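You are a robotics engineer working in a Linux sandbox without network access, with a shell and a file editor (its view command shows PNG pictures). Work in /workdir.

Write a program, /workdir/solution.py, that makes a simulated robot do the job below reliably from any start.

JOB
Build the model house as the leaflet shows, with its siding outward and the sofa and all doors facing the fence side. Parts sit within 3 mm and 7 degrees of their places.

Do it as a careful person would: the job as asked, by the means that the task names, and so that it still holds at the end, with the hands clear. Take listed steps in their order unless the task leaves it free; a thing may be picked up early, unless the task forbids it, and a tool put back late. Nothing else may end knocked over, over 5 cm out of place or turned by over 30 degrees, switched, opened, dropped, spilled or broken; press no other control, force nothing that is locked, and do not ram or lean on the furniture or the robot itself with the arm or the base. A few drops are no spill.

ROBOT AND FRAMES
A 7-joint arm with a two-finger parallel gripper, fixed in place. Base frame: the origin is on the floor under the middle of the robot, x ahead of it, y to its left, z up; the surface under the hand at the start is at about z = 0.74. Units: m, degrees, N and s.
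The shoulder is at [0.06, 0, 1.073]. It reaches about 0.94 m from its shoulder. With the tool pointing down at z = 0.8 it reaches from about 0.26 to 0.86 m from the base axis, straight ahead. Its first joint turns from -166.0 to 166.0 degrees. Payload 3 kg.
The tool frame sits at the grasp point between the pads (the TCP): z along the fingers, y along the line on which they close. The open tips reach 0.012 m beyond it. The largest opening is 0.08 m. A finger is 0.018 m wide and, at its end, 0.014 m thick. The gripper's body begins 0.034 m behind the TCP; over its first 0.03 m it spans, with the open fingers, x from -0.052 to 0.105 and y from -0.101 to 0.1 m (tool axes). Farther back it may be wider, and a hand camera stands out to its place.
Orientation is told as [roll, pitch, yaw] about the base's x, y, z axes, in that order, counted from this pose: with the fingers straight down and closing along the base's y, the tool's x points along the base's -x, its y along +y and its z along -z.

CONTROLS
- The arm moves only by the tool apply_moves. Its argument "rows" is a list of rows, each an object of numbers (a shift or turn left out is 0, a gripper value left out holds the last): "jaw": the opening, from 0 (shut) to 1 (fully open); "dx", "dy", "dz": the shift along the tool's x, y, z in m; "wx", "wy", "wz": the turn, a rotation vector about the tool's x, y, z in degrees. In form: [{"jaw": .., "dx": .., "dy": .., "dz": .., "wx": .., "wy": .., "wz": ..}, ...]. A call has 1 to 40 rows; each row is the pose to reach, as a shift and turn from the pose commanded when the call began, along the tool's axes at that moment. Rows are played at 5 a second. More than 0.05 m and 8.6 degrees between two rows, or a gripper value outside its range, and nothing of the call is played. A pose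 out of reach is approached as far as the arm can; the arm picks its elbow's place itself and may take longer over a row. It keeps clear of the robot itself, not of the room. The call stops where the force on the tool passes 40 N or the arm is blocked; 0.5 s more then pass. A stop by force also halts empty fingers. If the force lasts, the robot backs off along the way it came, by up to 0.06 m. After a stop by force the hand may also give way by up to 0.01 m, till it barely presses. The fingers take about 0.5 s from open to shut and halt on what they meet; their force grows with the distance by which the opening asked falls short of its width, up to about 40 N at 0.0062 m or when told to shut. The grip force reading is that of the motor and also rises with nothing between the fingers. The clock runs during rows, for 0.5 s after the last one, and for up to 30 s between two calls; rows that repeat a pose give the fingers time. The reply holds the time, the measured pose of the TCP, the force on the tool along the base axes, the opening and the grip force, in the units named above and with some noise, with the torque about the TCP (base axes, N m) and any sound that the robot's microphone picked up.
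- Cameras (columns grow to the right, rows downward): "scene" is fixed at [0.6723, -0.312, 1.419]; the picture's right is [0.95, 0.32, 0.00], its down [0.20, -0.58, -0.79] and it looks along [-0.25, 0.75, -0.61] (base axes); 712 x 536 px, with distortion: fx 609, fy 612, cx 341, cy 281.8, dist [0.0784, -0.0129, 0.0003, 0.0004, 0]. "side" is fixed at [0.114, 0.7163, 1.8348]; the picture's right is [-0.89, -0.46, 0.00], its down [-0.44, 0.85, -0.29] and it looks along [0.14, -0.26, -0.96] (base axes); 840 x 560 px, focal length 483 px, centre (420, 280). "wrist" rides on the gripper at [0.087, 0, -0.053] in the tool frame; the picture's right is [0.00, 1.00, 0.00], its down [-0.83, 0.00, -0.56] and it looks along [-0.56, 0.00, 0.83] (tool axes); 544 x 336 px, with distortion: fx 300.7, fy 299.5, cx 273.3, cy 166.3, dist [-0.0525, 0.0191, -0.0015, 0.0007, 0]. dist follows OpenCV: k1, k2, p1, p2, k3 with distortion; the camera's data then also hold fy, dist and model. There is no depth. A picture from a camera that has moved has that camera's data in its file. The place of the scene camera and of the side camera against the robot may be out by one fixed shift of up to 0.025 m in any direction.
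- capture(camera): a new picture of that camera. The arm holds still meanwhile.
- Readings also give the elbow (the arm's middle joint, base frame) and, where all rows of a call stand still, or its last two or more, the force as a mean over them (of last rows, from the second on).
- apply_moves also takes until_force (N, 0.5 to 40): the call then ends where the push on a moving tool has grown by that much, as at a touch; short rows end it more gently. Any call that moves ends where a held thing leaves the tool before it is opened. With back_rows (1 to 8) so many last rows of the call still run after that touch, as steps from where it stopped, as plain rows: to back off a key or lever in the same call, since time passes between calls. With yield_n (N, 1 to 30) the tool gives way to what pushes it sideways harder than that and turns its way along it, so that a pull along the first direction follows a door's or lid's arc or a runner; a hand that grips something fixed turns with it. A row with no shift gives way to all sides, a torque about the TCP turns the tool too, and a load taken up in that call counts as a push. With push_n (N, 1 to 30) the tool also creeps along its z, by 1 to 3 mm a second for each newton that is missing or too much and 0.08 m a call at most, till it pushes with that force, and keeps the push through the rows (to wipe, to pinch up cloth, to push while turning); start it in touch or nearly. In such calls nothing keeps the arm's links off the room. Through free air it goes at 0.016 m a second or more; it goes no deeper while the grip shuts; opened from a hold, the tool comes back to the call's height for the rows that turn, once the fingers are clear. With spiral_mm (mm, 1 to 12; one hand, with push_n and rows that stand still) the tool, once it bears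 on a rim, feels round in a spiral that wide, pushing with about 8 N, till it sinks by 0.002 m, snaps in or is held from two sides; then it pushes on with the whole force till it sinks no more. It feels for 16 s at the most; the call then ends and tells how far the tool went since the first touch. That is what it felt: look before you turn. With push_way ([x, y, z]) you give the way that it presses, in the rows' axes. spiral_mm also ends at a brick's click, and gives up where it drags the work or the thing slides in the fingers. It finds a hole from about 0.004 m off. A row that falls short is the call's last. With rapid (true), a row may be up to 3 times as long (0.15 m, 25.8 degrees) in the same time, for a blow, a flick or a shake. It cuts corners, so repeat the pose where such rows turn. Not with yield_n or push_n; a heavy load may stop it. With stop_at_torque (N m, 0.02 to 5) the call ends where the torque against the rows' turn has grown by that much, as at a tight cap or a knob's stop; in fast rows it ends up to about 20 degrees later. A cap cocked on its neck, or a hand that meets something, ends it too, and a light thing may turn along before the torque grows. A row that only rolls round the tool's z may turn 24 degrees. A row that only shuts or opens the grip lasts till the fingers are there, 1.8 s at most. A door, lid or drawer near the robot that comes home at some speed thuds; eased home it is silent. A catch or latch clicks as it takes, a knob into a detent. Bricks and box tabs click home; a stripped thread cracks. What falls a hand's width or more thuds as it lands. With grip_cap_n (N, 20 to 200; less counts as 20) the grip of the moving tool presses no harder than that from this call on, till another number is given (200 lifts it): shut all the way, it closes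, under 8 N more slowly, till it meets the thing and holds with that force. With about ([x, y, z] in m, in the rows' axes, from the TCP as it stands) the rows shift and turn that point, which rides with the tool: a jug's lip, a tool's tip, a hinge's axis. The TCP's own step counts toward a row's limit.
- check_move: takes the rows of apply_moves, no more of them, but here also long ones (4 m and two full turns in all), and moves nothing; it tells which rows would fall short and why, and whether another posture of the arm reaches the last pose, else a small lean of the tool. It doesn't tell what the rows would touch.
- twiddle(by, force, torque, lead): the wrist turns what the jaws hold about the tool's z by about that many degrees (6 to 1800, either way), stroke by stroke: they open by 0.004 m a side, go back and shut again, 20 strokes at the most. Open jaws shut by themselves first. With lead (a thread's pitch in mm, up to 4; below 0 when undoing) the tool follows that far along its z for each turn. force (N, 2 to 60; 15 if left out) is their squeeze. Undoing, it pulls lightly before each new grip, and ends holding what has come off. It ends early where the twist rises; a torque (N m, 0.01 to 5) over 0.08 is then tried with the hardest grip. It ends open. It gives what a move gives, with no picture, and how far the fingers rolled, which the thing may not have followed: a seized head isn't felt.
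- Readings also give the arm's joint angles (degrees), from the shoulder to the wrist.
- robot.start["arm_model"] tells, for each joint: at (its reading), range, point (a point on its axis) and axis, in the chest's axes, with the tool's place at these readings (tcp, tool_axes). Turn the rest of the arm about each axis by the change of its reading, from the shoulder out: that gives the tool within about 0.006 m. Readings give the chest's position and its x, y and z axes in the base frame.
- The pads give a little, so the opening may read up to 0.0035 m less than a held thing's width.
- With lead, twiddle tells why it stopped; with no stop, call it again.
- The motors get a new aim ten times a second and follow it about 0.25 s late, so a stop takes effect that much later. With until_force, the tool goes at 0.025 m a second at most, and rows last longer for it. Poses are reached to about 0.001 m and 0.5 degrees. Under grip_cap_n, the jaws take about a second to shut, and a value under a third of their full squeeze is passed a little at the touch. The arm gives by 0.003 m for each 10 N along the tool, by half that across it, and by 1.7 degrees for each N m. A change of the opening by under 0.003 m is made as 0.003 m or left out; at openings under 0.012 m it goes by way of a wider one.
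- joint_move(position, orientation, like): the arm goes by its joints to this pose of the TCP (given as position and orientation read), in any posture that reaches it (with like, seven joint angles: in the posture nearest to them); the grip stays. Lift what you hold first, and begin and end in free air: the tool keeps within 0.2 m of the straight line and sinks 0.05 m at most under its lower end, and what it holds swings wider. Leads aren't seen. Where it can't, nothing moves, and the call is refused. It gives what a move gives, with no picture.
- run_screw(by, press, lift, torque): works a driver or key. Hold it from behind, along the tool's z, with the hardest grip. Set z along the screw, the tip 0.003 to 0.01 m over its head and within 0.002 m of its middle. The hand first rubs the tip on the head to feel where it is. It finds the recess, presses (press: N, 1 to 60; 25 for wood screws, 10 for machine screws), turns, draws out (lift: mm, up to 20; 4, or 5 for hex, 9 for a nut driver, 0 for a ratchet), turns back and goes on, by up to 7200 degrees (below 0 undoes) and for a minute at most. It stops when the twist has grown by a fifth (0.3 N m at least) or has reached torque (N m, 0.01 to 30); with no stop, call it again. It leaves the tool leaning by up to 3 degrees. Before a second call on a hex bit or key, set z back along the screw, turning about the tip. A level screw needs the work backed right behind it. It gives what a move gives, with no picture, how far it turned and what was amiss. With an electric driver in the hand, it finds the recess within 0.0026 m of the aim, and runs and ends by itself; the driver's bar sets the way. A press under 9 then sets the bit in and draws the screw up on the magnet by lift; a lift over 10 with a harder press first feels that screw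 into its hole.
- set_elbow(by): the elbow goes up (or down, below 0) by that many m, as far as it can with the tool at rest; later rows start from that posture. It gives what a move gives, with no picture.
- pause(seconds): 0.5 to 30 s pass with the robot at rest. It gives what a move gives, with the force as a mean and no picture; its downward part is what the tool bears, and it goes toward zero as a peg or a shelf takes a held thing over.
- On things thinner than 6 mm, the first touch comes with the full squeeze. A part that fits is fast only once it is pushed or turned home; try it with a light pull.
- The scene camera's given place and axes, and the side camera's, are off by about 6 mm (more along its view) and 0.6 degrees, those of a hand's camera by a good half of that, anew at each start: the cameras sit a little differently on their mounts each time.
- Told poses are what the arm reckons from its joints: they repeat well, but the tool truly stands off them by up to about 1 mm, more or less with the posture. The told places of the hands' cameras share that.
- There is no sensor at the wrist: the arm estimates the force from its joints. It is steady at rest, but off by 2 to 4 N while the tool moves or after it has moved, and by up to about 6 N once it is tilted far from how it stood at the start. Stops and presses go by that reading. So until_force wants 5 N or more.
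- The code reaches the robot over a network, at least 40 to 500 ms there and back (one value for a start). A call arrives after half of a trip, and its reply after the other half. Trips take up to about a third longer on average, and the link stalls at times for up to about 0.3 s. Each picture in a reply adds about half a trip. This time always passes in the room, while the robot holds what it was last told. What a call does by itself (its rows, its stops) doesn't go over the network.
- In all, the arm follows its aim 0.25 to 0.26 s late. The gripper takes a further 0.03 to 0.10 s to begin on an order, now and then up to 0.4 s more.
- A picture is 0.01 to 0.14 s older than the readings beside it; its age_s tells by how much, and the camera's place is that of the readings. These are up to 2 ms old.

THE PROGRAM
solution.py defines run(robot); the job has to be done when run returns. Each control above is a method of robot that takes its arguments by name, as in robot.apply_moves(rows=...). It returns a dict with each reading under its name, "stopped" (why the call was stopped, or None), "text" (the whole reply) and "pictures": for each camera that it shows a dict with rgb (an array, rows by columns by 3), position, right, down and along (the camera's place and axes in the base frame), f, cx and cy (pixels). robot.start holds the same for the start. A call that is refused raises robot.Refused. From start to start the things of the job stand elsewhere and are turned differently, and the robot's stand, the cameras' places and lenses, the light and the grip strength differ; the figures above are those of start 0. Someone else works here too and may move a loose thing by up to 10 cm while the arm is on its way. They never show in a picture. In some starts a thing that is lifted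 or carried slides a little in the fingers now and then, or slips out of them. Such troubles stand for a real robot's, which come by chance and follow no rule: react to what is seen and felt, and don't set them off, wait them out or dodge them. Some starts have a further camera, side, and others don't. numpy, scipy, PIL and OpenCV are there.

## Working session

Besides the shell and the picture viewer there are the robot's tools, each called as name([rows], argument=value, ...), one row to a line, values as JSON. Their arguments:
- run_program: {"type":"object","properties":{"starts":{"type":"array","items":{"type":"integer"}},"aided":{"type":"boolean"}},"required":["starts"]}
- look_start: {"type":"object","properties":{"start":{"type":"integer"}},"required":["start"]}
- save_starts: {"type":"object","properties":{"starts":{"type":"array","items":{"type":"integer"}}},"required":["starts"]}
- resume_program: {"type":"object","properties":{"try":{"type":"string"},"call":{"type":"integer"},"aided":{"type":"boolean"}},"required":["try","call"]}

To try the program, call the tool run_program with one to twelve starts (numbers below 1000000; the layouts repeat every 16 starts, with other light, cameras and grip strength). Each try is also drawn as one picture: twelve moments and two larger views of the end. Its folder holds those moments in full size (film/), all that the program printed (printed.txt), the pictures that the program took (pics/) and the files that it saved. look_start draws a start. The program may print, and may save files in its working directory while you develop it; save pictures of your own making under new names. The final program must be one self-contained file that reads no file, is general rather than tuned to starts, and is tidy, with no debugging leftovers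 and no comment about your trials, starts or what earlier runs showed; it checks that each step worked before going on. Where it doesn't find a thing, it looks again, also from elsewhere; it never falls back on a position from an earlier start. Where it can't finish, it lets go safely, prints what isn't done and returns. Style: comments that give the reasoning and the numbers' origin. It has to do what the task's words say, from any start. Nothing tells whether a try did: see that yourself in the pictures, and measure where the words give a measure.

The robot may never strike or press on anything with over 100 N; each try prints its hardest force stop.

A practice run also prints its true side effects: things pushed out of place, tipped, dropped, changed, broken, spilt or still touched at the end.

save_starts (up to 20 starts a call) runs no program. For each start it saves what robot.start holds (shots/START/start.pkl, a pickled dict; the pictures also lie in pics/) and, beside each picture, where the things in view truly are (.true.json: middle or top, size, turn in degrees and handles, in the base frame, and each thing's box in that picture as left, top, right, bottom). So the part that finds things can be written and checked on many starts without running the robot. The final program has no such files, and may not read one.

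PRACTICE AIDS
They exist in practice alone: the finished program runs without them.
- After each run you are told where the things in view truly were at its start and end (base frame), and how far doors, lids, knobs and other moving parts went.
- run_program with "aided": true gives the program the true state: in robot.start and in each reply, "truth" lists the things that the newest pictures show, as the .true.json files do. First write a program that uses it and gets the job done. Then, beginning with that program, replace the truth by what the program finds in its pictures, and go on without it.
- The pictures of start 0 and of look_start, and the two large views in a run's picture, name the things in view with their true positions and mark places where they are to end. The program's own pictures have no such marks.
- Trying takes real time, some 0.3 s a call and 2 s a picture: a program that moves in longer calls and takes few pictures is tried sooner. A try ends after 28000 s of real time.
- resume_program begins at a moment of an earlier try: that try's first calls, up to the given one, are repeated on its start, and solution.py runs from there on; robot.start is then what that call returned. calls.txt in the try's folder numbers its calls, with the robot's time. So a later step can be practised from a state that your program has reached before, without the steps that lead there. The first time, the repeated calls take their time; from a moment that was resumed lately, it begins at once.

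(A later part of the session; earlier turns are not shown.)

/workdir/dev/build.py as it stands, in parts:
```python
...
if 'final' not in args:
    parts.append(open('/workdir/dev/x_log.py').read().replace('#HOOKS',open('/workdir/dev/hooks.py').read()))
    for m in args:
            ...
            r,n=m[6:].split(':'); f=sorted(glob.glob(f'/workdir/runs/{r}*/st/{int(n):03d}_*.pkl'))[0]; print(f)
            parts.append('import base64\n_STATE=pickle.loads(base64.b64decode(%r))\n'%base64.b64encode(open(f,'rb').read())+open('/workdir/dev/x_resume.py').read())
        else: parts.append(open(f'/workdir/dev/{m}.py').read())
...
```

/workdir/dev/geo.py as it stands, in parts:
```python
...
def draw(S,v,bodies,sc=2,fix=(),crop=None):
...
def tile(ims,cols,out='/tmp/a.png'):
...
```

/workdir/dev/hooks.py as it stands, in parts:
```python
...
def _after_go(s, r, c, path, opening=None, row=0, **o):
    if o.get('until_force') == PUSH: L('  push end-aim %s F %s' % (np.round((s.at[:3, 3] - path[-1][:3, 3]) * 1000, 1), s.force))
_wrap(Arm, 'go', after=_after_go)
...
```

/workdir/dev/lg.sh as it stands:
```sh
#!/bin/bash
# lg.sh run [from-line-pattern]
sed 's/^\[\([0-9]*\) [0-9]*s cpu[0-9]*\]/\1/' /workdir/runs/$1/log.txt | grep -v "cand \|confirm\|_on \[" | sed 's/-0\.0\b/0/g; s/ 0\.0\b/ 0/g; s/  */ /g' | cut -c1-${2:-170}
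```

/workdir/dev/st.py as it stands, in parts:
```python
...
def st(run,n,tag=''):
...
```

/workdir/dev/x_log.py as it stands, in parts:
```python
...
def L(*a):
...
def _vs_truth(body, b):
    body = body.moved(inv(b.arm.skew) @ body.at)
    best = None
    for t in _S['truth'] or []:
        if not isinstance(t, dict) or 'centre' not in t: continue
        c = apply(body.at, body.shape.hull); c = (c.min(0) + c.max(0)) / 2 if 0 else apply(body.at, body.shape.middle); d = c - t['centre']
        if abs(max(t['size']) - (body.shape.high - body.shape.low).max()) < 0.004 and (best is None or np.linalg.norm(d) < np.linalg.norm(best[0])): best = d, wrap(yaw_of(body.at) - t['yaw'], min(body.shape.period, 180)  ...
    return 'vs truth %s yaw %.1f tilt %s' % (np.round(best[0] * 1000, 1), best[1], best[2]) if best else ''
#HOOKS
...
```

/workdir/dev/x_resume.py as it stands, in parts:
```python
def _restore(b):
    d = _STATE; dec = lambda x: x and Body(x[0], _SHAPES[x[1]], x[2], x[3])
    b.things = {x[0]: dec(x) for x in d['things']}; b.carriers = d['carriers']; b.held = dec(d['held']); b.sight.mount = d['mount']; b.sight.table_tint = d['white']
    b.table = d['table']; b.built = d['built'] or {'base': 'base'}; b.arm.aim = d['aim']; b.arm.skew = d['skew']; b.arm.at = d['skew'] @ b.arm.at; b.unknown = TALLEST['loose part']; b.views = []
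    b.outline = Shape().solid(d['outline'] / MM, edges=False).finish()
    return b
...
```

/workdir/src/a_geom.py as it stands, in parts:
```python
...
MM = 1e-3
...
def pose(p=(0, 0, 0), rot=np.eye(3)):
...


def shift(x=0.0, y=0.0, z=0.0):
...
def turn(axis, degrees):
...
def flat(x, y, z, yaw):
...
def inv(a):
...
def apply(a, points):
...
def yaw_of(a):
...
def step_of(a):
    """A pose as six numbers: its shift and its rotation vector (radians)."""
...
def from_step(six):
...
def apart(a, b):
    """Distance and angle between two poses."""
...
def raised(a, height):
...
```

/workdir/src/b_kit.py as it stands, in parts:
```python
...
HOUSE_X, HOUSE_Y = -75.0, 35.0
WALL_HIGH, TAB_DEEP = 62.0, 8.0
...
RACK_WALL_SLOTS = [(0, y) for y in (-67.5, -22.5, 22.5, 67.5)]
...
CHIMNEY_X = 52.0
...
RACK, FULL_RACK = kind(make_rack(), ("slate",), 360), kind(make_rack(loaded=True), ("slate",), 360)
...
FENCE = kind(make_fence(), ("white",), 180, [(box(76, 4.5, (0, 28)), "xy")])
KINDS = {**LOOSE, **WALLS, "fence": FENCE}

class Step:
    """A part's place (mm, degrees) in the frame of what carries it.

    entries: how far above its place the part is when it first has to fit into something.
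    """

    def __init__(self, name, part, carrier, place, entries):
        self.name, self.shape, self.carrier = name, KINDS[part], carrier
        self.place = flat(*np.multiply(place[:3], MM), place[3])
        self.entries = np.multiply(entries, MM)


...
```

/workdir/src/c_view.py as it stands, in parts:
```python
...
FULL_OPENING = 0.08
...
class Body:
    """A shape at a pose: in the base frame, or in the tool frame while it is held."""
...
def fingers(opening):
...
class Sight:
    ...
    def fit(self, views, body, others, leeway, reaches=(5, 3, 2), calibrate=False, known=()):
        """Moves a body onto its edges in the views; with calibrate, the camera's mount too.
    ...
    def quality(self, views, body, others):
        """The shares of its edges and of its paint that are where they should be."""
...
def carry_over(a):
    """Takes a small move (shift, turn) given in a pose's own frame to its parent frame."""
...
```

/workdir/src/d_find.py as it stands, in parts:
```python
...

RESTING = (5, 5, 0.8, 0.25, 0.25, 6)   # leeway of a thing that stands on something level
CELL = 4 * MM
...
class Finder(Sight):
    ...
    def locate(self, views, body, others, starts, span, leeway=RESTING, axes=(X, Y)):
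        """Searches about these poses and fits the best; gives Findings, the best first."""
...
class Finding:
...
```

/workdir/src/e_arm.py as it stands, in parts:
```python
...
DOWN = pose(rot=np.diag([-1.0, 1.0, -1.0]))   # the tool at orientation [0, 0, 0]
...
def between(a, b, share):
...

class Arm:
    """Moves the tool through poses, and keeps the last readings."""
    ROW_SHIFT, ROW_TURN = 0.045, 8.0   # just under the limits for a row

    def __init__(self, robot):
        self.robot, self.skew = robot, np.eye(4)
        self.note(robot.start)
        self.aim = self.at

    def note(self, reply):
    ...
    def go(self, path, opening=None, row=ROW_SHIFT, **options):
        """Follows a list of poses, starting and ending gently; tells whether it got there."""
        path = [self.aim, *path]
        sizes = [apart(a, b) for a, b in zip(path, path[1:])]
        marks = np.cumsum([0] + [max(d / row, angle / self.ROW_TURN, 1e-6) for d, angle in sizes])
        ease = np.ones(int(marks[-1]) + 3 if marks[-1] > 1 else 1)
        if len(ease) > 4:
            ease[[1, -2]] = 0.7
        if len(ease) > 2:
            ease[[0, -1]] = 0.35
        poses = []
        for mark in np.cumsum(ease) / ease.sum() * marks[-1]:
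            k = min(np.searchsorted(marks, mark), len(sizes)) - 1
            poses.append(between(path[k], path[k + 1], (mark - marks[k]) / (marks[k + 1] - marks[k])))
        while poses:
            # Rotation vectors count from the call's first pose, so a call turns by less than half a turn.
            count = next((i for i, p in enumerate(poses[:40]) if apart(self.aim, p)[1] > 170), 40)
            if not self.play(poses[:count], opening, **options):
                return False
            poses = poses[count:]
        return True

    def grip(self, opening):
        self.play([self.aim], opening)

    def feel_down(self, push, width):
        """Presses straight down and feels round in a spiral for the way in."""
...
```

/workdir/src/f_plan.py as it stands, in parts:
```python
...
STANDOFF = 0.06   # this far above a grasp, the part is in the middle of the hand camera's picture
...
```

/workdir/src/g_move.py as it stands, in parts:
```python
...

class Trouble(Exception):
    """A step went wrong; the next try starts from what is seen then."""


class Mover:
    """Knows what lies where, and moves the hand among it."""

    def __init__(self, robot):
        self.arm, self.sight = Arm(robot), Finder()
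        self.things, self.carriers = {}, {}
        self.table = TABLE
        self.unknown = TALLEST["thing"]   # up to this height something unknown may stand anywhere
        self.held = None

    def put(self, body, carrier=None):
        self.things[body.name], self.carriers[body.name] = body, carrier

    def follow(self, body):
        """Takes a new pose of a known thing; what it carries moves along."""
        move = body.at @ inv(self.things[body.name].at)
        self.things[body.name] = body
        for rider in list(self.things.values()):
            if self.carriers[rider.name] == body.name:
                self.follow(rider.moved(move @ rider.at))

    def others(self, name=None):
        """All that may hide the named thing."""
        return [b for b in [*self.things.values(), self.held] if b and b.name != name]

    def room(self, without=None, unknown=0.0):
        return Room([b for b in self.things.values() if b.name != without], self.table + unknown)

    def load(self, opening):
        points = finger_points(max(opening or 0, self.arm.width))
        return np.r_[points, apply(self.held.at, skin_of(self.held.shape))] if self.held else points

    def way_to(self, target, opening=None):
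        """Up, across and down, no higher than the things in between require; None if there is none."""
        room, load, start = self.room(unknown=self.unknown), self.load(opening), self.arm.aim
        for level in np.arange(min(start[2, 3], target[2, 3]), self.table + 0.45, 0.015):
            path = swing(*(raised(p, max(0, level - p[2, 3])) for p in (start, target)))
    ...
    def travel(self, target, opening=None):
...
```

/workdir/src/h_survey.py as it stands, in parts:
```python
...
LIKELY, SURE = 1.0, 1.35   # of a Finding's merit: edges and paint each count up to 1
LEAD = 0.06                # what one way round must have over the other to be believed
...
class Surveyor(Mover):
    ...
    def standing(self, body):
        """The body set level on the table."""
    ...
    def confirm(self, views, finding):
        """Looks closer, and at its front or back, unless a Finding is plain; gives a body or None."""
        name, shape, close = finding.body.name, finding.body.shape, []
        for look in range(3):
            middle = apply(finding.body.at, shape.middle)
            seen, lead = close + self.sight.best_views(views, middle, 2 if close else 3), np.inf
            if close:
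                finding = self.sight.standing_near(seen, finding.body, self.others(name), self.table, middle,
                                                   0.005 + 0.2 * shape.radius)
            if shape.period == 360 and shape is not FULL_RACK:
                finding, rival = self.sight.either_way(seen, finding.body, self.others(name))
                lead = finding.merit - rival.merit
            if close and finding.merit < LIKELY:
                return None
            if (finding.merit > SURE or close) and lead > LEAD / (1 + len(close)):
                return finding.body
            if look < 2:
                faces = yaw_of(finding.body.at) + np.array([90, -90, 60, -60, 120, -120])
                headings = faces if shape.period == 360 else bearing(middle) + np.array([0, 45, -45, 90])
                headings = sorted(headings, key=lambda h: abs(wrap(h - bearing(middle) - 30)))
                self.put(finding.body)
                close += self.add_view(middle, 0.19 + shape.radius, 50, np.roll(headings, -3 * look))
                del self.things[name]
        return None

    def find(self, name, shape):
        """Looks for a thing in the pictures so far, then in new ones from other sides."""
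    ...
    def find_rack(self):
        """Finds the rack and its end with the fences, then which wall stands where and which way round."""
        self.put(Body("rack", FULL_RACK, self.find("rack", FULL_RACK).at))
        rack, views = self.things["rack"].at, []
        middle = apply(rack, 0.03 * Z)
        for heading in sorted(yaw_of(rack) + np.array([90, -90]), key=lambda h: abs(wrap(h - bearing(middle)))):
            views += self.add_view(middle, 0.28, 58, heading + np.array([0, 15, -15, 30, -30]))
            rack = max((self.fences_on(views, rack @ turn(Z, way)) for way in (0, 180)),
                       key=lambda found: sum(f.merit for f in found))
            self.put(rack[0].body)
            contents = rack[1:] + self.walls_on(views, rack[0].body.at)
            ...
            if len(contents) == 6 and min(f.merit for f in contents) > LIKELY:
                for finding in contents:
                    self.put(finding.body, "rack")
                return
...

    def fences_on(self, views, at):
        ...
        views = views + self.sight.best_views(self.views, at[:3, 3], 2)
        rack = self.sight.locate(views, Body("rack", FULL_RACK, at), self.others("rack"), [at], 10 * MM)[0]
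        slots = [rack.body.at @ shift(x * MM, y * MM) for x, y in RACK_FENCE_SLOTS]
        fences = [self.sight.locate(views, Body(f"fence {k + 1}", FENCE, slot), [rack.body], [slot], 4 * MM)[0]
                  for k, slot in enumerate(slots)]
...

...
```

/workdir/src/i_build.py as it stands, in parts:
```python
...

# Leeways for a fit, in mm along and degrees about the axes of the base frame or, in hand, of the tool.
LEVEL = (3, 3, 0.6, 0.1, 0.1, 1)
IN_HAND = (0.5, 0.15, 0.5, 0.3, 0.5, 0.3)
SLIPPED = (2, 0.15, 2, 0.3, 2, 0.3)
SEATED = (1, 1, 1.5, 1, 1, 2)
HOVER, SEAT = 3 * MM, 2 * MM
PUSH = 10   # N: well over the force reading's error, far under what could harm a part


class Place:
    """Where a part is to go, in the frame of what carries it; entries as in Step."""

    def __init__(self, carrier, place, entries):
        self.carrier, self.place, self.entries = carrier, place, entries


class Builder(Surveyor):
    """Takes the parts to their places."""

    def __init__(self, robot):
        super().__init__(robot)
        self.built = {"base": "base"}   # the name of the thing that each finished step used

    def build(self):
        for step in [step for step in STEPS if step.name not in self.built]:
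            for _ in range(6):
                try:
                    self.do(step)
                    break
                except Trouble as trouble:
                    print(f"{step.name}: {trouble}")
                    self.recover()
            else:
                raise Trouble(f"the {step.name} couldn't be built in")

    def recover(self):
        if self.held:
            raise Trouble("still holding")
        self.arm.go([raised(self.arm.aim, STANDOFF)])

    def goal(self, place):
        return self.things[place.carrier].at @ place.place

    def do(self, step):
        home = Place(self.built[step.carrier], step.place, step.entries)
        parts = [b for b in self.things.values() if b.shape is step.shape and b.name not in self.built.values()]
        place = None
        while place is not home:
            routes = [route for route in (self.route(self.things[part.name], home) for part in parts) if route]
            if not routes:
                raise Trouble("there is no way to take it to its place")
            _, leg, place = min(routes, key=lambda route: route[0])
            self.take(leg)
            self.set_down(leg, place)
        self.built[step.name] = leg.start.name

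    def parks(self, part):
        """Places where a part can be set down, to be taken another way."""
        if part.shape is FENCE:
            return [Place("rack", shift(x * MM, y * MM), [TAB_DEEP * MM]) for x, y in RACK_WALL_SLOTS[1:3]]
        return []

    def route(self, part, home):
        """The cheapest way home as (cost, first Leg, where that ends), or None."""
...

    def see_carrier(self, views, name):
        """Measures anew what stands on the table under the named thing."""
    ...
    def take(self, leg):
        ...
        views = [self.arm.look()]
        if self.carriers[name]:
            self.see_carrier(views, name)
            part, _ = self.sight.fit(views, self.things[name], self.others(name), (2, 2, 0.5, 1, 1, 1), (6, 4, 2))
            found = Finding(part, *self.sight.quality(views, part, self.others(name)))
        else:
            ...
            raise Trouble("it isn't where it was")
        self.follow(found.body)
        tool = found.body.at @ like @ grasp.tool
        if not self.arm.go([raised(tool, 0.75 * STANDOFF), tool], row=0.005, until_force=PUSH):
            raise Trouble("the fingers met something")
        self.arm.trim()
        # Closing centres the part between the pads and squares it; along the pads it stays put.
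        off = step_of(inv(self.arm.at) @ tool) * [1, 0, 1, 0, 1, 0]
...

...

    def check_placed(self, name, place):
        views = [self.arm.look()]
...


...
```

```bash
cd /workdir
python - <<'E'
def sub(f,a,b):
    s=open(f).read(); assert s.count(a)==1,(f,a,s.count(a)); open(f,'w').write(s.replace(a,b))
def cut(f,a,b,new):
    s=open(f).read(); i=s.index(a); j=s.index(b,i) if b else len(s); open(f,'w').write(s[:i]+new+s[j:])
cut('src/b_kit.py','class Step:',None,'''class Place:
    """Where a part is to go (mm, degrees), in the frame of what carries it.

    entry: how far above its place the part is when it starts to fit in.
    lead_in: the way down to there, as (shift along the part, height, tilt).
    """

    def __init__(self, carrier, at, entry, lead_in=()):
        self.carrier, self.entry = carrier, entry * MM
        self.at = flat(*np.multiply(at[:3], MM), at[3])
        self.lead_in = [shift(x * MM, 0, z * MM) @ turn(Y, tilt)
                        for x, z, tilt in [*(lead_in or [(0, entry + 12, 0)]), (0, entry + 3, 0)]]


class Step:
    def __init__(self, name, part, *place):
        self.name, self.shape, self.place = name, KINDS[part], Place(*place)


# A long wall has only 0.5 mm a side between the end walls, but these can lean outward a little.
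# So one corner dips in first and pushes its end wall aside, which makes room for the other.
BETWEEN_WALLS = [(-2.5, WALL_HIGH + 14, 4), (-2.5, WALL_HIGH, 4), (2, WALL_HIGH, 4), (2, WALL_HIGH - 5, 0),
                 (0, WALL_HIGH - 9, 0)]

# The leaflet's steps 2 to 8. Within a step the lower part comes first, to leave the hand room.
STEPS = [
    Step("sofa", "sofa", "base", (-93, 43, -5, 0), 5),
    Step("heater", "heater", "base", (-41, 49, -7, 0), 7),
    Step("left wall", "end wall", "base", (HOUSE_X - 63, HOUSE_Y, 0, -90), TAB_DEEP),
    Step("right wall", "end wall", "base", (HOUSE_X + 63, HOUSE_Y, 0, 90), TAB_DEEP),
    Step("door wall", "door wall", "base", (HOUSE_X, HOUSE_Y - 45, 0, 0), TAB_DEEP, BETWEEN_WALLS),
    Step("window wall", "window wall", "base", (HOUSE_X, HOUSE_Y + 45, 0, 180), TAB_DEEP, BETWEEN_WALLS),
    Step("garage", "garage", "base", (40, 45, -5, 0), 5),
    Step("attic floor", "attic floor", "base", (HOUSE_X, HOUSE_Y, WALL_HIGH, 0), 7.5),
    Step("garage roof", "garage roof", "garage", (0, 0, 44, 0), 8),
    Step("house roof", "house roof", "attic floor", (0, 0, 8, 0), 18),
    Step("pool", "pool", "base", (124, 52, -5, 0), 5),
    Step("doghouse", "doghouse", "base", (124, -45, -5, 0), 5),
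    Step("chimney", "chimney", "house roof", (CHIMNEY_X, 0, 26, 0), 18),
    Step("right fence", "fence", "base", (-28, -88, 0, 0), TAB_DEEP),
    Step("left fence", "fence", "base", (-122, -88, 0, 0), TAB_DEEP),
]
''')
cut('src/e_arm.py','class Arm:','    def go(','''class Trouble(Exception):
    """A step went wrong; the next try starts from what is seen then."""


class Arm:
    """Moves the tool through poses, and keeps the last readings.

    Rows count from the commanded pose, which is never told. It is reckoned as the aim,
    with a Kalman filter that learns from the readings in free air.
    """
    ROW_SHIFT, ROW_TURN = 0.045, 8.0   # just under the limits for a row
    # The joints stick, so the tool stops about this far from its aim (m and radians).
    SCATTER = np.diag([0.4 * MM] * 3 + [np.radians(0.2)] * 3) ** 2

    def __init__(self, robot):
        self.robot, self.skew, self.gripping = robot, np.eye(4), False
        self.note(robot.start)
        self.aim, self.doubt = self.at, self.SCATTER

    def note(self, reply):
        rot = Rotation.from_euler("xyz", reply["orientation"], degrees=True).as_matrix()
        self.at = self.skew @ pose(reply["position"], rot) @ DOWN
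        self.width, self.joints = reply["grip_width"], np.array(reply["joint angles"])
        self.force, self.stopped = np.array(reply["ft_force"]), reply["stopped"]

    def play(self, poses, opening=None, **options):
        """One call; tells whether the tool got to the last pose."""
        start = self.aim
        steps = [step_of(inv(start) @ p) for p in poses]
        rows = [dict(zip(("dx", "dy", "dz", "wx", "wy", "wz"), map(float, np.r_[s[:3], np.degrees(s[3:])])))
                for s in steps]
        for row in rows if opening is not None else ():
            row["jaw"] = float(np.clip(opening / FULL_OPENING, 0, 1))
        self.note(self.robot.apply_moves(rows=rows, **options))
        there = not self.stopped and apart(self.at, poses[-1])[0] < 6 * MM
        if self.stopped and "row's line" in self.stopped:
            line = [between(a, b, share) for a, b in zip([start, *poses], poses) for share in np.linspace(0, 1, 21)]
            self.aim = min(line, key=lambda p: np.linalg.norm((p - self.at)[:3, 3]))
        else:
            self.aim = poses[-1] if there else self.at
        carry = carry_over(pose((start - self.aim)[:3, 3]))
        self.doubt = carry @ self.doubt @ carry.T + self.SCATTER * ([0.05] * 3 + [0.002] * 3 if there else 0.5)
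        if self.gripping and self.width < 2 * MM:   # the thinnest part has 4.5 mm
            self.gripping = False
            raise Trouble("it slipped out of the fingers")
        return there

    def learn(self):
        """Corrects the aim by a reading in free air."""
        gain = self.doubt @ np.linalg.inv(self.doubt + self.SCATTER)
        error = gain @ np.r_[(self.at - self.aim)[:3, 3], step_of(self.at @ inv(self.aim))[3:]]
        self.aim = pose(self.aim[:3, 3] + error[:3], (from_step(error) @ self.aim)[:3, :3])
        self.doubt = self.doubt - gain @ self.doubt

''')
sub('src/e_arm.py','''            poses = poses[count:]
        return True
''','''            poses = poses[count:]
        if not options:
            self.learn()
        return True
''')
sub('src/e_arm.py','''        self.play([self.aim], opening)
''','''        self.gripping = False
        self.play([self.aim], opening)
''')
sub('src/e_arm.py','''        self.aim = self.at
        return not self.stopped''','''        self.aim, self.doubt = self.at, self.SCATTER
        return not self.stopped''')
cut('src/g_move.py','class Trouble','class Mover','')
cut('src/i_build.py','# Leeways','class Builder','''# Leeways for a fit, in mm along and degrees about the axes of the base frame or, in hand, of the tool.
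LEVEL = (3, 3, 0.5, 0.1, 0.1, 1)
IN_RACK = (2, 2, 0.3, 0.7, 0.7, 1)
IN_HAND = (0.7, 0.15, 0.5, 0.3, 0.8, 0.3)
SLIPPED = (2, 0.15, 2, 0.3, 2, 0.3)
SEATED = (1, 1, 1.5, 1, 1, 2)
SEAT = 2 * MM   # from this height in its recess a part drops home by itself
# N. A touch is the least that the force reading tells; much more turns a wall in the fingers.
TOUCH, PUSH = 5, 10


''')
cut('src/i_build.py','    def recover','    def route','''    def recover(self):
        if self.held:
            raise Trouble("still holding")
        self.arm.go([raised(self.arm.aim, STANDOFF)])

    def goal(self, place):
        return self.things[self.built[place.carrier]].at @ place.at

    def do(self, step):
        parts = [b for b in self.things.values() if b.shape is step.shape and b.name not in self.built.values()]
        place = None
        while place is not step.place:
            routes = [route for route in (self.route(self.things[part.name], step.place) for part in parts) if route]
            if not routes:
                raise Trouble("there is no way to take it to its place")
            _, leg, place = min(routes, key=lambda route: route[0])
            self.take(leg)
            self.set_down(leg, place)
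        self.built[step.name] = leg.start.name

    def parks(self, part):
        """Places where a part can be set down, to be taken another way."""
        if part.shape is FENCE:
            return [Place("rack", (x, y, 0, 0), TAB_DEEP) for x, y in RACK_WALL_SLOTS[1:3]]
        return []

''')
sub('src/i_build.py','{"base": "base"}','{"base": "base", "rack": "rack"}')
cut('src/i_build.py','        if self.carriers[name]:\n            self.see_carrier(views, name)','            found = Finding','''        if self.carriers[name]:
            part, _ = self.sight.fit(views, self.things[name], self.others(name), IN_RACK, (6, 4, 2))
''')
cut('src/i_build.py','        if not self.arm.go([raised(tool, 0.75','        # Closing centres','''        self.arm.go([raised(tool, 0.75 * STANDOFF)])
        if not self.arm.go([tool], row=0.005, until_force=PUSH):
            raise Trouble("the fingers met something")
        self.arm.learn()
''')
cut('src/i_build.py','        del self.things[name]\n','    def check_placed','''        self.arm.gripping = True
        del self.things[name]
        self.lift(0.045)

    def lift(self, height):
        """Straight up, slowly at first."""
        self.arm.play([raised(self.arm.aim, h) for h in (0.003, 0.008, 0.015, (0.015 + height) / 2, height)])

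    def see_held(self, view):
        """Measures how the part sits in the fingers; it may have slid along the pads."""
        held, others = self.held, self.others(self.held.name)
        near, _ = self.sight.fit([view], held, others, IN_HAND, (4, 2))
        stayed = Finding(near, *self.sight.quality([view], near, others))
        starts = [turn(Y, a) @ held.at for a in np.arange(-12, 13, 3)]
        slid = self.sight.locate([view], held, others, starts, 14 * MM, SLIPPED, (X, Z))[0]
        moved = np.linalg.norm(apply(slid.body.at, held.shape.hull) - apply(held.at, held.shape.hull), axis=1).max()
        self.held = slid.body if moved > 3 * MM and slid.merit > stayed.merit + 0.15 else stayed.body
        return stayed, slid

    def set_down(self, leg, place):
        def tool_for(offset):
            return self.goal(place) @ offset @ leg.leave.like @ inv(self.held.at)

        def height():
            return (self.arm.at @ self.held.at - self.goal(place))[2, 3]

        def look():
            view = self.arm.look()
            self.see_carrier([view], self.built[place.carrier])
            self.see_held(view)

        def lower(force):
            self.arm.go([tool_for(shift(z=-2.5 * MM))], row=1.2 * MM, until_force=force)

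        self.travel(raised(tool_for(place.lead_in[0]), 0.02))
        look()
        for attempt in range(6):
            if height() > place.entry + 5 * MM:
                self.arm.go([tool_for(place.lead_in[0])], row=0.012)
                if not self.arm.go([tool_for(p) for p in place.lead_in[1:]], row=3 * MM, until_force=TOUCH):
                    look()
                    continue
                self.arm.learn()
            else:
                self.arm.go([tool_for(shift(z=place.entry + 8 * MM))], row=4 * MM)
                self.arm.go([tool_for(shift(z=place.entry + 3 * MM))], row=3 * MM)
            lower(TOUCH)
            if height() > SEAT:
                look()
            if height() > place.entry - 1.5 * MM and attempt % 2:
                self.arm.feel_down(PUSH, 3 * MM)
                look()
            if SEAT < height() < place.entry - 1.5 * MM:
                self.arm.go([raised(self.arm.aim, -height() - 2.5 * MM)], row=1.2 * MM, until_force=PUSH)
            if height() < SEAT:
                break
        else:
            raise Trouble("it doesn't go in")
        name = self.held.name
        self.put(Body(name, self.held.shape, self.goal(place)), self.built[place.carrier])
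        self.held = None
        self.arm.grip(leg.leave.opening)
        self.lift(STANDOFF)
        self.check_placed(name, place)

''')
sub('src/h_survey.py','''                for finding in contents:
                    self.put(finding.body, "rack")''','''                for finding in contents:
                    self.put(finding.body.moved(flat(*finding.body.at[:2, 3], rack[2, 3], yaw_of(finding.body.at))), "rack")''')
sub('src/h_survey.py','''        rack = self.sight.locate(views, Body("rack", FULL_RACK, at), self.others("rack"), [at], 10 * MM)[0]
''','''        rack = self.sight.locate(views, Body("rack", FULL_RACK, at), self.others("rack"), [at], 10 * MM)[0]
        rack.body = self.standing(rack.body)
''')
sub('src/h_survey.py','''self.put(Body("rack", FULL_RACK, self.find("rack", FULL_RACK).at))''','''self.put(self.standing(self.find("rack", FULL_RACK)))''')
sub('src/h_survey.py','''            if (finding.merit > SURE or close) and lead > LEAD / (1 + len(close)):
                return finding.body''','''            if (finding.merit > SURE or close) and lead > LEAD / (1 + len(close)):
                return self.standing(finding.body)''')
sub('src/d_find.py','RESTING = (5, 5, 0.8, 0.25, 0.25, 6)','RESTING = (5, 5, 0.4, 0.15, 0.15, 6)')
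sub('src/i_build.py',"        self.follow(found.body)\n        tool","        self.follow(found.body)\n        tool")
sub('dev/hooks.py',"if o.get('until_force') == PUSH: L('  push end-aim %s F %s' % (np.round((s.at[:3, 3] - path[-1][:3, 3]) * 1000, 1), s.force))","if o.get('until_force'): L('  push%d' % o['until_force'], 'ok' if r else 'STOP', 'at-end %s F %s' % (np.round((s.at[:3, 3] - path[-1][:3, 3]) * 1000, 1), s.force))")
sub('dev/x_resume.py',"d['built'] or {'base': 'base'}","{'base': 'base', 'rack': 'rack', **d['built']}; b.arm.gripping = bool(b.held)")
E
grep -n "trim\|RECESS\|entries" src/*.py; python dev/build.py; cat /tmp/p.py | head -30
```

```text
exec(open('/workdir/dev/data.py').read())
t0=time.time(); print({k:len(grasps_of(v)) for k,v in KINDS.items()},time.time()-t0)
def show(n,leg,R,t0):
    if not leg: print('  %-11s NONE %.1fs'%(n,time.time()-t0)); return
    g=leg.grasp; T=[b.at@h.like@g.tool for b,h in ((leg.start,leg.take),(leg.end,leg.leave))]; r=[reach_for(t) for t in T]
    print('  %-11s c%.1f (g%.1f t%.1f l%.1f) w%.0f at%s lean %.0f/%.0f j7 %.0f/%.0f gap %.0f/%.0f jr %.0f/%.0f op %.0f/%.0f %.1fs'%(n,leg.cost,g.cost,leg.take.cost,leg.leave.cost,g.width/MM,np.round(g.tool[:3,3]/MM),*[np.degrees(np.arccos(-t[2,2]*0.99999)) for t in T],*[x[0][6] for x in r],*[R.hand_gap(t,x[1],x[2],.03)/MM for t,x in zip(T,r)],*[joint_room(x[0]) for x in r],leg.take.opening/MM,leg.leave.opening/MM,time.time()-t0))
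for s in map(int,sys.argv[1:]):
    B=true_bodies(s); base=B[0]; away=base.at@turn(Z,0 if base.at[:2,1]@base.at[:2,3]>0 else 180); l=LEAF.get(s,(0,150,0))
    B+=[Body('leaf',LEAFLET,away@flat(l[0]*MM,l[1]*MM,-0.02,l[2]))]; built={'base':base}; print('start',s); out=''
    for st in STEPS:
        cands=[b for b in B if b.shape is st.shape and b not in built.values()]
        goal=Body(st.name,st.shape,built[st.carrier].at@st.place); t0=time.time(); res=[]
        for b in cands:
            R=Room([x for x in B if x is not b],0.74); res.append((Stand(b,R).carry_to(Stand(goal,R)),b,R))
        res.sort(key=lambda r:r[0].cost if r[0] else 1e9); r,b,R=res[0]
        if not r or r.cost>3 or s==0: show(st.name,r,R,t0)
        B.remove(b); B.append(goal); built[st.name]=goal
```

run_program(starts=[4,10], aided=true)

```text
start 4: the program ran to its end; ended at 208 s after 104 calls; force stops 0; side effects: none; picture: runs/014_start4/film.png
truly, at the start (base frame, m): garden base middle [0.369, 0.486, 0.75], turned -44.0 degrees; end wall middle [0.055, 0.634, 0.789], turned -27.0 degrees; end wall middle [0.075, 0.674, 0.789], turned -27.0 degrees; window wall middle [0.096, 0.714, 0.785], turned -27.0 degrees; door wall middle [0.034, 0.594, 0.785], turned -27.0 degrees; fence panel middle [0.087, 0.795, 0.768], turned -27.0 degrees; fence panel middle [0.167, 0.754, 0.768], turned -27.0 degrees; model sofa middle [0.112, 0.46, 0.753], turned -50.0 degrees; model water heater middle [0.422, 0.088, 0.763], turned -48.0 degrees; attic floor middle [0.608, 0.306, 0.753], turned -34.0 degrees; house roof middle [0.496, 0.221, 0.768], turned -46.0 degrees; chimney middle [0.384, 0.273, 0.761], turned 85.0 degrees; model garage middle [0.612, 0.035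, 0.762], turned -11.0 degrees; garage roof middle [0.386, 0.188, 0.748], turned 47.0 degrees; model pool middle [0.276, 0.328, 0.75], turned -35.0 degrees; model doghouse middle [0.591, 0.14, 0.755], turned -119.0 degrees
truly, at the end (base frame, m): garden base middle [0.369, 0.483, 0.75], turned -44.0 degrees; end wall middle [0.294, 0.604, 0.791], turned -134.0 degrees; end wall middle [0.385, 0.517, 0.791], turned 46.0 degrees; window wall middle [0.096, 0.714, 0.785], turned -27.0 degrees; door wall middle [0.079, 0.622, 0.761], turned -30.0 degrees; fence panel middle [0.087, 0.795, 0.768], turned -27.0 degrees; fence panel middle [0.167, 0.754, 0.768], turned -27.0 degrees; model sofa middle [0.332, 0.579, 0.768], turned -44.0 degrees; model water heater middle [0.373, 0.546, 0.776], turned 12.0 degrees; attic floor middle [0.608, 0.306, 0.753], turned -34.0 degrees; house roof middle [0.496, 0.221, 0.768], turned -46.0 degrees; chimney middle [0.384, 0.273, 0.761], turned 85.0 degrees; model garage middle [0.612, 0.035, 0.762], turned -11.0 degrees; garage roof middle [0.386, 0.188, 0.748], turned 47.0 degrees; model pool middle [0.276, 0.328, 0.75], turned -35.0 degrees; model doghouse middle [0.591, 0.14, 0.755], turned -119.0 degrees
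door wall: it slipped out of the fingers
Not finished: still holding.

start 10: the program ran to its end; ended at 422 s after 206 calls; force stops 0; side effects: house roof is still touched; picture: runs/014_start10/film.png
truly, at the start (base frame, m): garden base middle [0.487, 0.083, 0.75], turned -77.0 degrees; end wall middle [0.422, 0.399, 0.789], turned -76.0 degrees; end wall middle [0.466, 0.41, 0.789], turned -76.0 degrees; window wall middle [0.51, 0.422, 0.785], turned -76.0 degrees; door wall middle [0.379, 0.388, 0.785], turned -76.0 degrees; fence panel middle [0.564, 0.482, 0.768], turned -76.0 degrees; fence panel middle [0.587, 0.395, 0.768], turned -76.0 degrees; model sofa middle [0.269, 0.438, 0.753], turned 121.0 degrees; model water heater middle [0.28, 0.045, 0.763], turned 54.0 degrees; attic floor middle [0.597, -0.217, 0.753], turned -71.0 degrees; house roof middle [0.405, -0.204, 0.768], turned -94.0 degrees; chimney middle [0.499, -0.209, 0.761], turned -120.0 degrees; model garage middle [0.631, -0.353, 0.762], turned 102.0 degrees; garage roof middle [0.296, -0.351, 0.748], turned 163.0 degrees; model pool middle [0.295, -0.221, 0.75], turned 105.0 degrees; model doghouse middle [0.465, -0.335, 0.755], turned 141.0 degrees
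truly, at the end (base frame, m): garden base middle [0.487, 0.083, 0.75], turned -77.0 degrees; end wall middle [0.489, 0.226, 0.791], turned -167.0 degrees; end wall middle [0.519, 0.103, 0.791], turned 13.0 degrees; window wall middle [0.548, 0.174, 0.787], turned 103.0 degrees; door wall middle [0.46, 0.153, 0.787], turned -77.0 degrees; fence panel middle [0.565, 0.482, 0.768], turned -76.0 degrees; fence panel middle [0.587, 0.395, 0.768], turned -76.0 degrees; model sofa middle [0.507, 0.183, 0.768], turned -77.0 degrees; model water heater middle [0.525, 0.134, 0.776], turned 94.0 degrees; attic floor middle [0.504, 0.164, 0.835], turned -77.0 degrees; house roof middle [0.503, 0.164, 0.858], turned -77.0 degrees; chimney middle [0.499, -0.209, 0.761], turned -120.0 degrees; model garage middle [0.54, 0.054, 0.777], turned -77.0 degrees; garage roof middle [0.54, 0.054, 0.8], turned -77.0 degrees; model pool middle [0.295, -0.221, 0.75], turned 105.0 degrees; model doghouse middle [0.465, -0.335, 0.755], turned 141.0 degrees
house roof: it doesn't go in
Not finished: still holding.
```

```bash
cd /workdir; dev/lg.sh 014_start10 130 | grep -v "see_carrier\|taken\|push10 ok" | sed 's/ yaw.*tilt/ t/; s/F \[.*//; s/vs truth/vt/' | head -90; echo; dev/lg.sh 014_start4 260 | tail -9; tail -3 runs/014_start4/calls.log | cut -c1-400
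```

```text
26 calibrated 0.5 -2.0 0.8 0 0.1 0 table 0.7397 vt [ 0.3 0.7 -0.3] t 0
30 surveyed [('wall 1', 'door wall', 0), ('wall 2', 'end wall', 0), ('wall 3', 'end wall', 0), ('wall 4', 'window wall', 0)]
30 TAKE sofa c1.6 w44 at [ 0. 0. 19.] lean 0/0 j7 -146/9
33 see_part e0.61 p0.55 0.6 1.7 0.2 0 0 1.5 vt [-1.3 0.4 -0.1] t 0
40 see_held e0.64 p0.48 0.2 0 0.1 0 0 0 | slid e0.64 p0.48 0.3 0 0 0 0 0 SLID vt [ 0.9 1. -0.2] t 0
42 push5 ok at-end [0.1 0.6 0.1] 
43 push5 STOP at-end [-0.1 0.5 7.1] 
44 see_held e0.59 p0.52 0.1 0 0 0 0 0 | slid e0.65 p0.51 -0.9 0 1.0 0 11.0 0 SLID vt [ 1.2 1. -0.2] t 0
47 push5 STOP at-end [0. 0.2 7.4] 
48 see_held e0.59 p0.56 0.1 0 0 0 0 0 | slid e0.71 p0.55 -0.5 0 0.5 0 11.4 0 SLID vt [1.2 1.6 0. ] t 0
49 call apply_moves {'push_n': 10, 'spiral_mm': 3.0, 'push_way': [8.130734465162681e-06, -5.5069096271317426e-05, 0.99999999845064
49 SPIRAL [ 0.9 -0.7 -5.4] -0.7 -0.9 5.4 0 -0.4 0.1
50 see_held e0.58 p0.51 -0.1 0 -0.2 0 0.1 0 | slid e0.62 p0.58 1.4 0 -3.2 0 -12.0 0 SLID vt [ 1.3 0.9 -0.1] t 1
53 PLACED sofa e0.80 p0.58 0.5 0.2 -0.3 0 -0.2 -0.5 vt [ 0.5 1.1 -0.2] t 0
53 TAKE heater c4.1 w18 at [ 3. 0. 34.] lean 30/30 j7 -1/-21
55 see_part e0.58 p0.65 -0.1 0.5 0 0.1 0 2.0 vt [0.5 0.4 0.1] t 0
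61 see_held e0.62 p0.49 -0.5 -0.1 0.1 0 -0.3 0 | slid e0.64 p0.49 1.4 0 -1.1 0.1 -1.1 0 SLID vt [ 0.7 1.5 -0.8] t 0
63 push5 ok at-end [-0. -0.4 0.6] 
64 push5 STOP at-end [0.2 0.1 2.4] 
67 PLACED heater e0.70 p0.65 -0.1 0.2 0.1 0.2 0.4 0.1 vt [0.1 1.2 0.6] t 0
67 TAKE wall 2 c0.2 w6 at [ 0. 0. 53.] lean 0/0 j7 -57/14
75 see_held e0.84 p0.70 -0.1 0 -0.1 -0.1 0.1 0.1 | slid e0.86 p0.70 -0.7 0 0.4 -0.1 0.7 0.1 SLID vt [ 0.2 1.3 -0.4] yaw -0.3
77 push5 ok at-end [ 0.4 -0.2 0.1] 
78 push5 STOP at-end [0. 0.4 1.7] 
81 PLACED wall 2 e0.90 p0.72 -0.2 -0.2 -0.1 0 -0.2 -0.2 vt [ 0.4 1.3 -0.7] t 0
81 TAKE wall 3 c0.5 w6 at [ 0. 0. 57.] lean 0/0 j7 -59/-181
89 see_held e0.75 p0.71 -0.3 -0.1 -0.1 -0.1 0.5 0.1 | slid e0.75 p0.72 -1.2 0 -3.4 -0.1 -4.1 0 SLID vt [ 0.8 0.6 -0.2] yaw 0
91 push5 ok at-end [-0.1 -0.1 0.3] 
92 push5 STOP at-end [-0.1 0.3 1.8] 
95 PLACED wall 3 e0.90 p0.68 0.3 0.1 0 -0.1 -0.3 0.1 vt [ 1. 0.7 -0.4] t 0
95 TAKE wall 1 c0.3 w6 at [ 0. 0. 53.] lean 0/0 j7 -54/-82
103 see_held e0.75 p0.57 -0.1 0 0 -0.1 0.1 0 | slid e0.78 p0.55 -0.7 0 0.4 -0.1 0.9 -0.1 SLID vt [ 0.7 0.9 -0.8] yaw 0.4 til
105 push5 ok at-end [-0.5 -0.2 0.3] 
106 push5 STOP at-end [ 0.1 -0.3 2.1] 
109 PLACED wall 1 e0.88 p0.78 -0.2 0 0.7 0 0.2 -0.1 vt [0.1 1.4 0.8] t 0
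109 TAKE wall 4 c0.3 w6 at [ 0. 0. 57.] lean 0/0 j7 -61/96
118 see_held e0.80 p0.75 0.3 0 0 0 0.1 -0.1 | slid e0.84 p0.75 -0.8 -0.2 2.4 -0.2 0.7 -0.1 SLID vt [ 0.5 1.3 -0.4] yaw 0.5 t
120 push5 ok at-end [-0.1 0.1 0.1] 
121 push5 STOP at-end [ 0.3 -0.3 2.4] 
124 PLACED wall 4 e0.90 p0.85 -0.3 -0.1 0.6 0 0.1 -0.1 vt [-0.4 1. 0.4] t 0
124 TAKE garage c0.9 w66 at [ 0. 0. 42.] lean 0/0 j7 46/-97
126 see_part e0.72 p0.82 0 0.1 0.2 0 -0.1 0.1 vt [ 0.9 1. -0.2] t 0
133 see_held e0.66 p0.61 -0.1 0.1 -0.4 0.2 -0.3 -0.1 | slid e0.65 p0.61 0 0 -0.6 0.1 -0.6 0 SLID vt [0.3 2. 0.6] yaw 0.4 til
135 push5 ok at-end [-0.4 -0.4 -0.2] 
136 push5 STOP at-end [ 0.4 -0.3 2.3] 
139 PLACED garage e0.94 p0.59 0.2 0.3 -0.1 0.2 0.1 -0.2 vt [0.6 1.4 0. ] t 0
139 TAKE attic floor c0.6 w50 at [ 0. 0. 24.] lean 0/0 j7 -41/7
141 see_part e0.66 p0.87 0 -0.3 0.3 0 0 0 vt [ 0.9 0.4 -0. ] t 0
147 see_held e0.70 p0.85 -0.3 0 -0.1 0.1 0.6 -0.1 | slid e0.70 p0.85 -0.3 0 -0.1 0.1 0.6 -0.1 SLID vt [0.2 1. 0.4] yaw 0.4 t
149 push5 ok at-end [-0.1 0.4 -0.2] 
150 push5 STOP at-end [0.8 0.2 2.6] 
153 PLACED attic floor e0.74 p0.88 -0.1 0.8 0.1 -0.2 0 -0.2 vt [0.4 1.4 0.2] t 0
153 TAKE garage roof c0.8 w72 at [ 0. 0. 11.] lean 0/0 j7 -39/-97
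155 see_part e0.84 p0.85 0.4 0 -0.2 0 0 0 vt [ 0.8 -0.4 -0. ] t 0
161 see_held e0.50 p0.67 -0.3 0 0 -0.1 0 0.1 | slid e0.35 p0.70 -0.8 0 2.0 0 5.1 0 SLID vt [ 0.4 1.5 -0.6] t 0
163 push5 ok at-end [ 0. -0.3 0. ] 
164 push5 STOP at-end [ 0.2 -0.2 3. ] 
167 PLACED garage roof e0.80 p0.77 -0.1 0 0.5 0.1 0.1 0 vt [ 0.1 1.2 -0.1] t 0
167 TAKE house roof c0.8 w12 at [-8. 0. 54.] lean 0/0 j7 64/98
170 see_part e0.70 p0.76 0.2 -0.1 0.6 0 0.1 -0.1 vt [1.4 0.7 0.3] t 0
176 see_held e0.80 p0.83 0.3 0 -1.2 0 -0.3 0 | slid e0.83 p0.83 0.3 0 -1.4 0 -0.2 0 SLID vt [0.7 1.8 1.5] t 0
178 push5 ok at-end [ 0.4 -0.1 -0.1] 
179 push5 STOP at-end [-0.1 -0.1 4.7] 
180 see_held e0.81 p0.84 0.1 0 -0.2 -0.1 0 0 | slid e0.81 p0.84 0.1 0 -0.3 -0.1 0 0 SLID vt [0.8 1.1 2. ] t 0
181 push10 STOP at-end [-0.1 -0.1 4.7] 
184 push5 STOP at-end [-0.3 0.4 4.7] 
185 see_held e0.84 p0.84 0 0 0 0 0 0 | slid e0.84 p0.84 0 0 0 0 0 0 SLID vt [0.8 1.7 1.9] t 0
186 push10 STOP at-end [-0.2 0.5 4.5] 
189 push5 STOP at-end [ 0.5 -0.4 4.5] 
190 see_held e0.83 p0.84 0 0 0 0 0 0 | slid e0.83 p0.84 0 0 0 0 0 0 SLID vt [0.5 1.8 1.8] t 0
191 push10 STOP at-end [ 0.6 -0.3 4.7] 
194 push5 STOP at-end [ 0.3 -0.2 4.7] 
195 see_held e0.83 p0.84 0 0 0 0 -0.1 0 | slid e0.83 p0.84 0 0 0 0 -0.2 0 SLID vt [0.2 1.8 1.8] t 0
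196 push10 STOP at-end [ 0.3 -0.1 4.6] 
199 push5 STOP at-end [-0. 0.1 4.6] 
200 see_held e0.81 p0.84 0 0 0 0 -0.1 0 | slid e0.81 p0.84 0 0 0 0 -0.1 0 SLID vt [-0. 1.3 1.8] t 0
201 push10 STOP at-end [-0.1 0.1 4.7] 
204 push5 STOP at-end [-0.3 0.3 4.7] 
205 see_held e0.82 p0.84 0 0 0 0 0 0 | slid e0.82 p0.84 0 0 0 0 0 0 SLID vt [0.7 1.4 1.8] t 0
206 push10 STOP at-end [-0.3 0.3 4.6] 
206 END

93 push5 ok at-end [ 0.2 -0.1 0.2] F [-0.8 2.3 0.3]
94 push5 STOP at-end [0.2 0.4 2.6] F [-0.6 1.8 2.1]
97 see_carrier base e0.89 p0.87 -0.2 0.2 0.1 0 0 0
97 PLACED wall 3 e0.85 p0.54 0 -0.3 0.1 -0.1 -0.3 0.1 vs truth [ 0.3 -0.3 -0.2] yaw 0.1 tilt 0
97 TAKE wall 1 c0.3 w6 at [ 0. 0. 57.] lean 0/0 j7 -60/-71
101 push10 ok at-end [ 0.5 0.1 -0.1] F [-1.3 1.8 2.3]
103 taken w 5.9 off -0.4 0 -0.1 0 0.1 0
104 call apply_moves {} stopped: stopped in row 5: the held thing left the tool; the commanded pose is now the measured one [] F [-2.2, 0.8, 0.9] w 0 j [60.6, 19.7, 22.1, 122.1, -9.5, 39.5, -58.1] 
104 END
102 apply_moves {} 1 [0.0347, 0.5949, 0.8146] [-0.3, 0.0, 152.9] [-1.1, 2.0, 2.3] 0.0059 [71.7, 32.9, 20.4, 116.5, -20.2, 33.7, -46.8] None
103 apply_moves {} 5 [0.0342, 0.5944, 0.8594] [-0.2, 0.0, 152.9] [-2.4, 0.9, 0.6] 0.0059 [69.6, 27.5, 23.2, 117.3, -17.3, 38.2, -48.7] None
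104 apply_moves {} 10 [0.1329, 0.5703, 0.8974] [0.1, -1.3, 146.9] [-2.2, 0.8, 0.9] 0.0 [60.6, 19.7, 22.1, 122.1, -9.5, 39.5, -58.1] stopped in row 5: the held thing left the tool; the commanded pose is now the measured one
```

```bash
cd /workdir
ls runs/014_start10/st runs/014_start4/st runs/012_start4/st| tr '\n' ' ' | cut -c1-1500; cat > /tmp/s.py <<'E'
exec(open('/workdir/dev/st.py').read())
ims=[]
for run,n,tag in (('014_start10',33,'part'),('014_start10',40,'held'),('014_start10',53,'placed'),('012_start4',36,'part'),('012_start4',41,'held'),('012_start4',48,'placed')):
    S,v,T,h,d=st(run,n,tag); b=h or T['sofa']
    if tag=='part': b=S.locate([v],b,[x for x in T.values() if x is not b],[b.at],0.008)[0].body
    ims.append(draw(S,v,[b],5,[x for x in T.values() if x is not b],crop=480))
tile(ims,3)
E
python /tmp/s.py
```

```text
runs/012_start4/st: 034_do_sofa.pkl 034_survey.pkl 036_part.pkl 041_held.pkl 044_held.pkl 048_do_heater.pkl 048_placed.pkl 050_part.pkl 055_held.pkl 060_do_left_wall.pkl 060_placed.pkl 067_held.pkl 072_do_right_wall.pkl 072_placed.pkl 079_held.pkl 082_held.pkl 086_do_door_wall.pkl 086_placed.pkl 093_held.pkl 096_held.pkl 098_held.pkl 100_held.pkl 102_held.pkl 104_held.pkl  runs/014_start10/st: 030_do_sofa.pkl 030_survey.pkl 033_part.pkl 040_held.pkl 044_held.pkl 048_held.pkl 050_held.pkl 053_do_heater.pkl 053_placed.pkl 055_part.pkl 061_held.pkl 067_do_left_wall.pkl 067_placed.pkl 075_held.pkl 081_do_right_wall.pkl 081_placed.pkl 089_held.pkl 095_do_door_wall.pkl 095_placed.pkl 103_held.pkl 109_do_window_wall.pkl 109_placed.pkl 118_held.pkl 124_do_garage.pkl 124_placed.pkl 126_part.pkl 133_held.pkl 139_do_attic_floor.pkl 139_placed.pkl 141_part.pkl 147_held.pkl 153_do_garage_roof.pkl 153_placed.pkl 155_part.pkl 161_held.pkl 167_do_house_roof.pkl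 167_placed.pkl 170_part.pkl 176_held.pkl 180_held.pkl 185_held.pkl 190_held.pkl 195_held.pkl 200_held.pkl 205_held.pkl  runs/014_start4/st: 034_do_sofa.pkl 034_survey.pkl 036_part.pkl 042_held.pkl 046_held.pkl 050_held.pkl 052_held.pkl 055_do_heater.pkl 055_placed.pkl 057_part.pkl 063_held.pkl 069_do_left_wall.pkl 069_placed.pkl 077_held.pkl 083_do_right_wall.pkl 083_placed.pkl 091_held.pkl 097_do_door_wall.pkl 097_placed.pkl 
```

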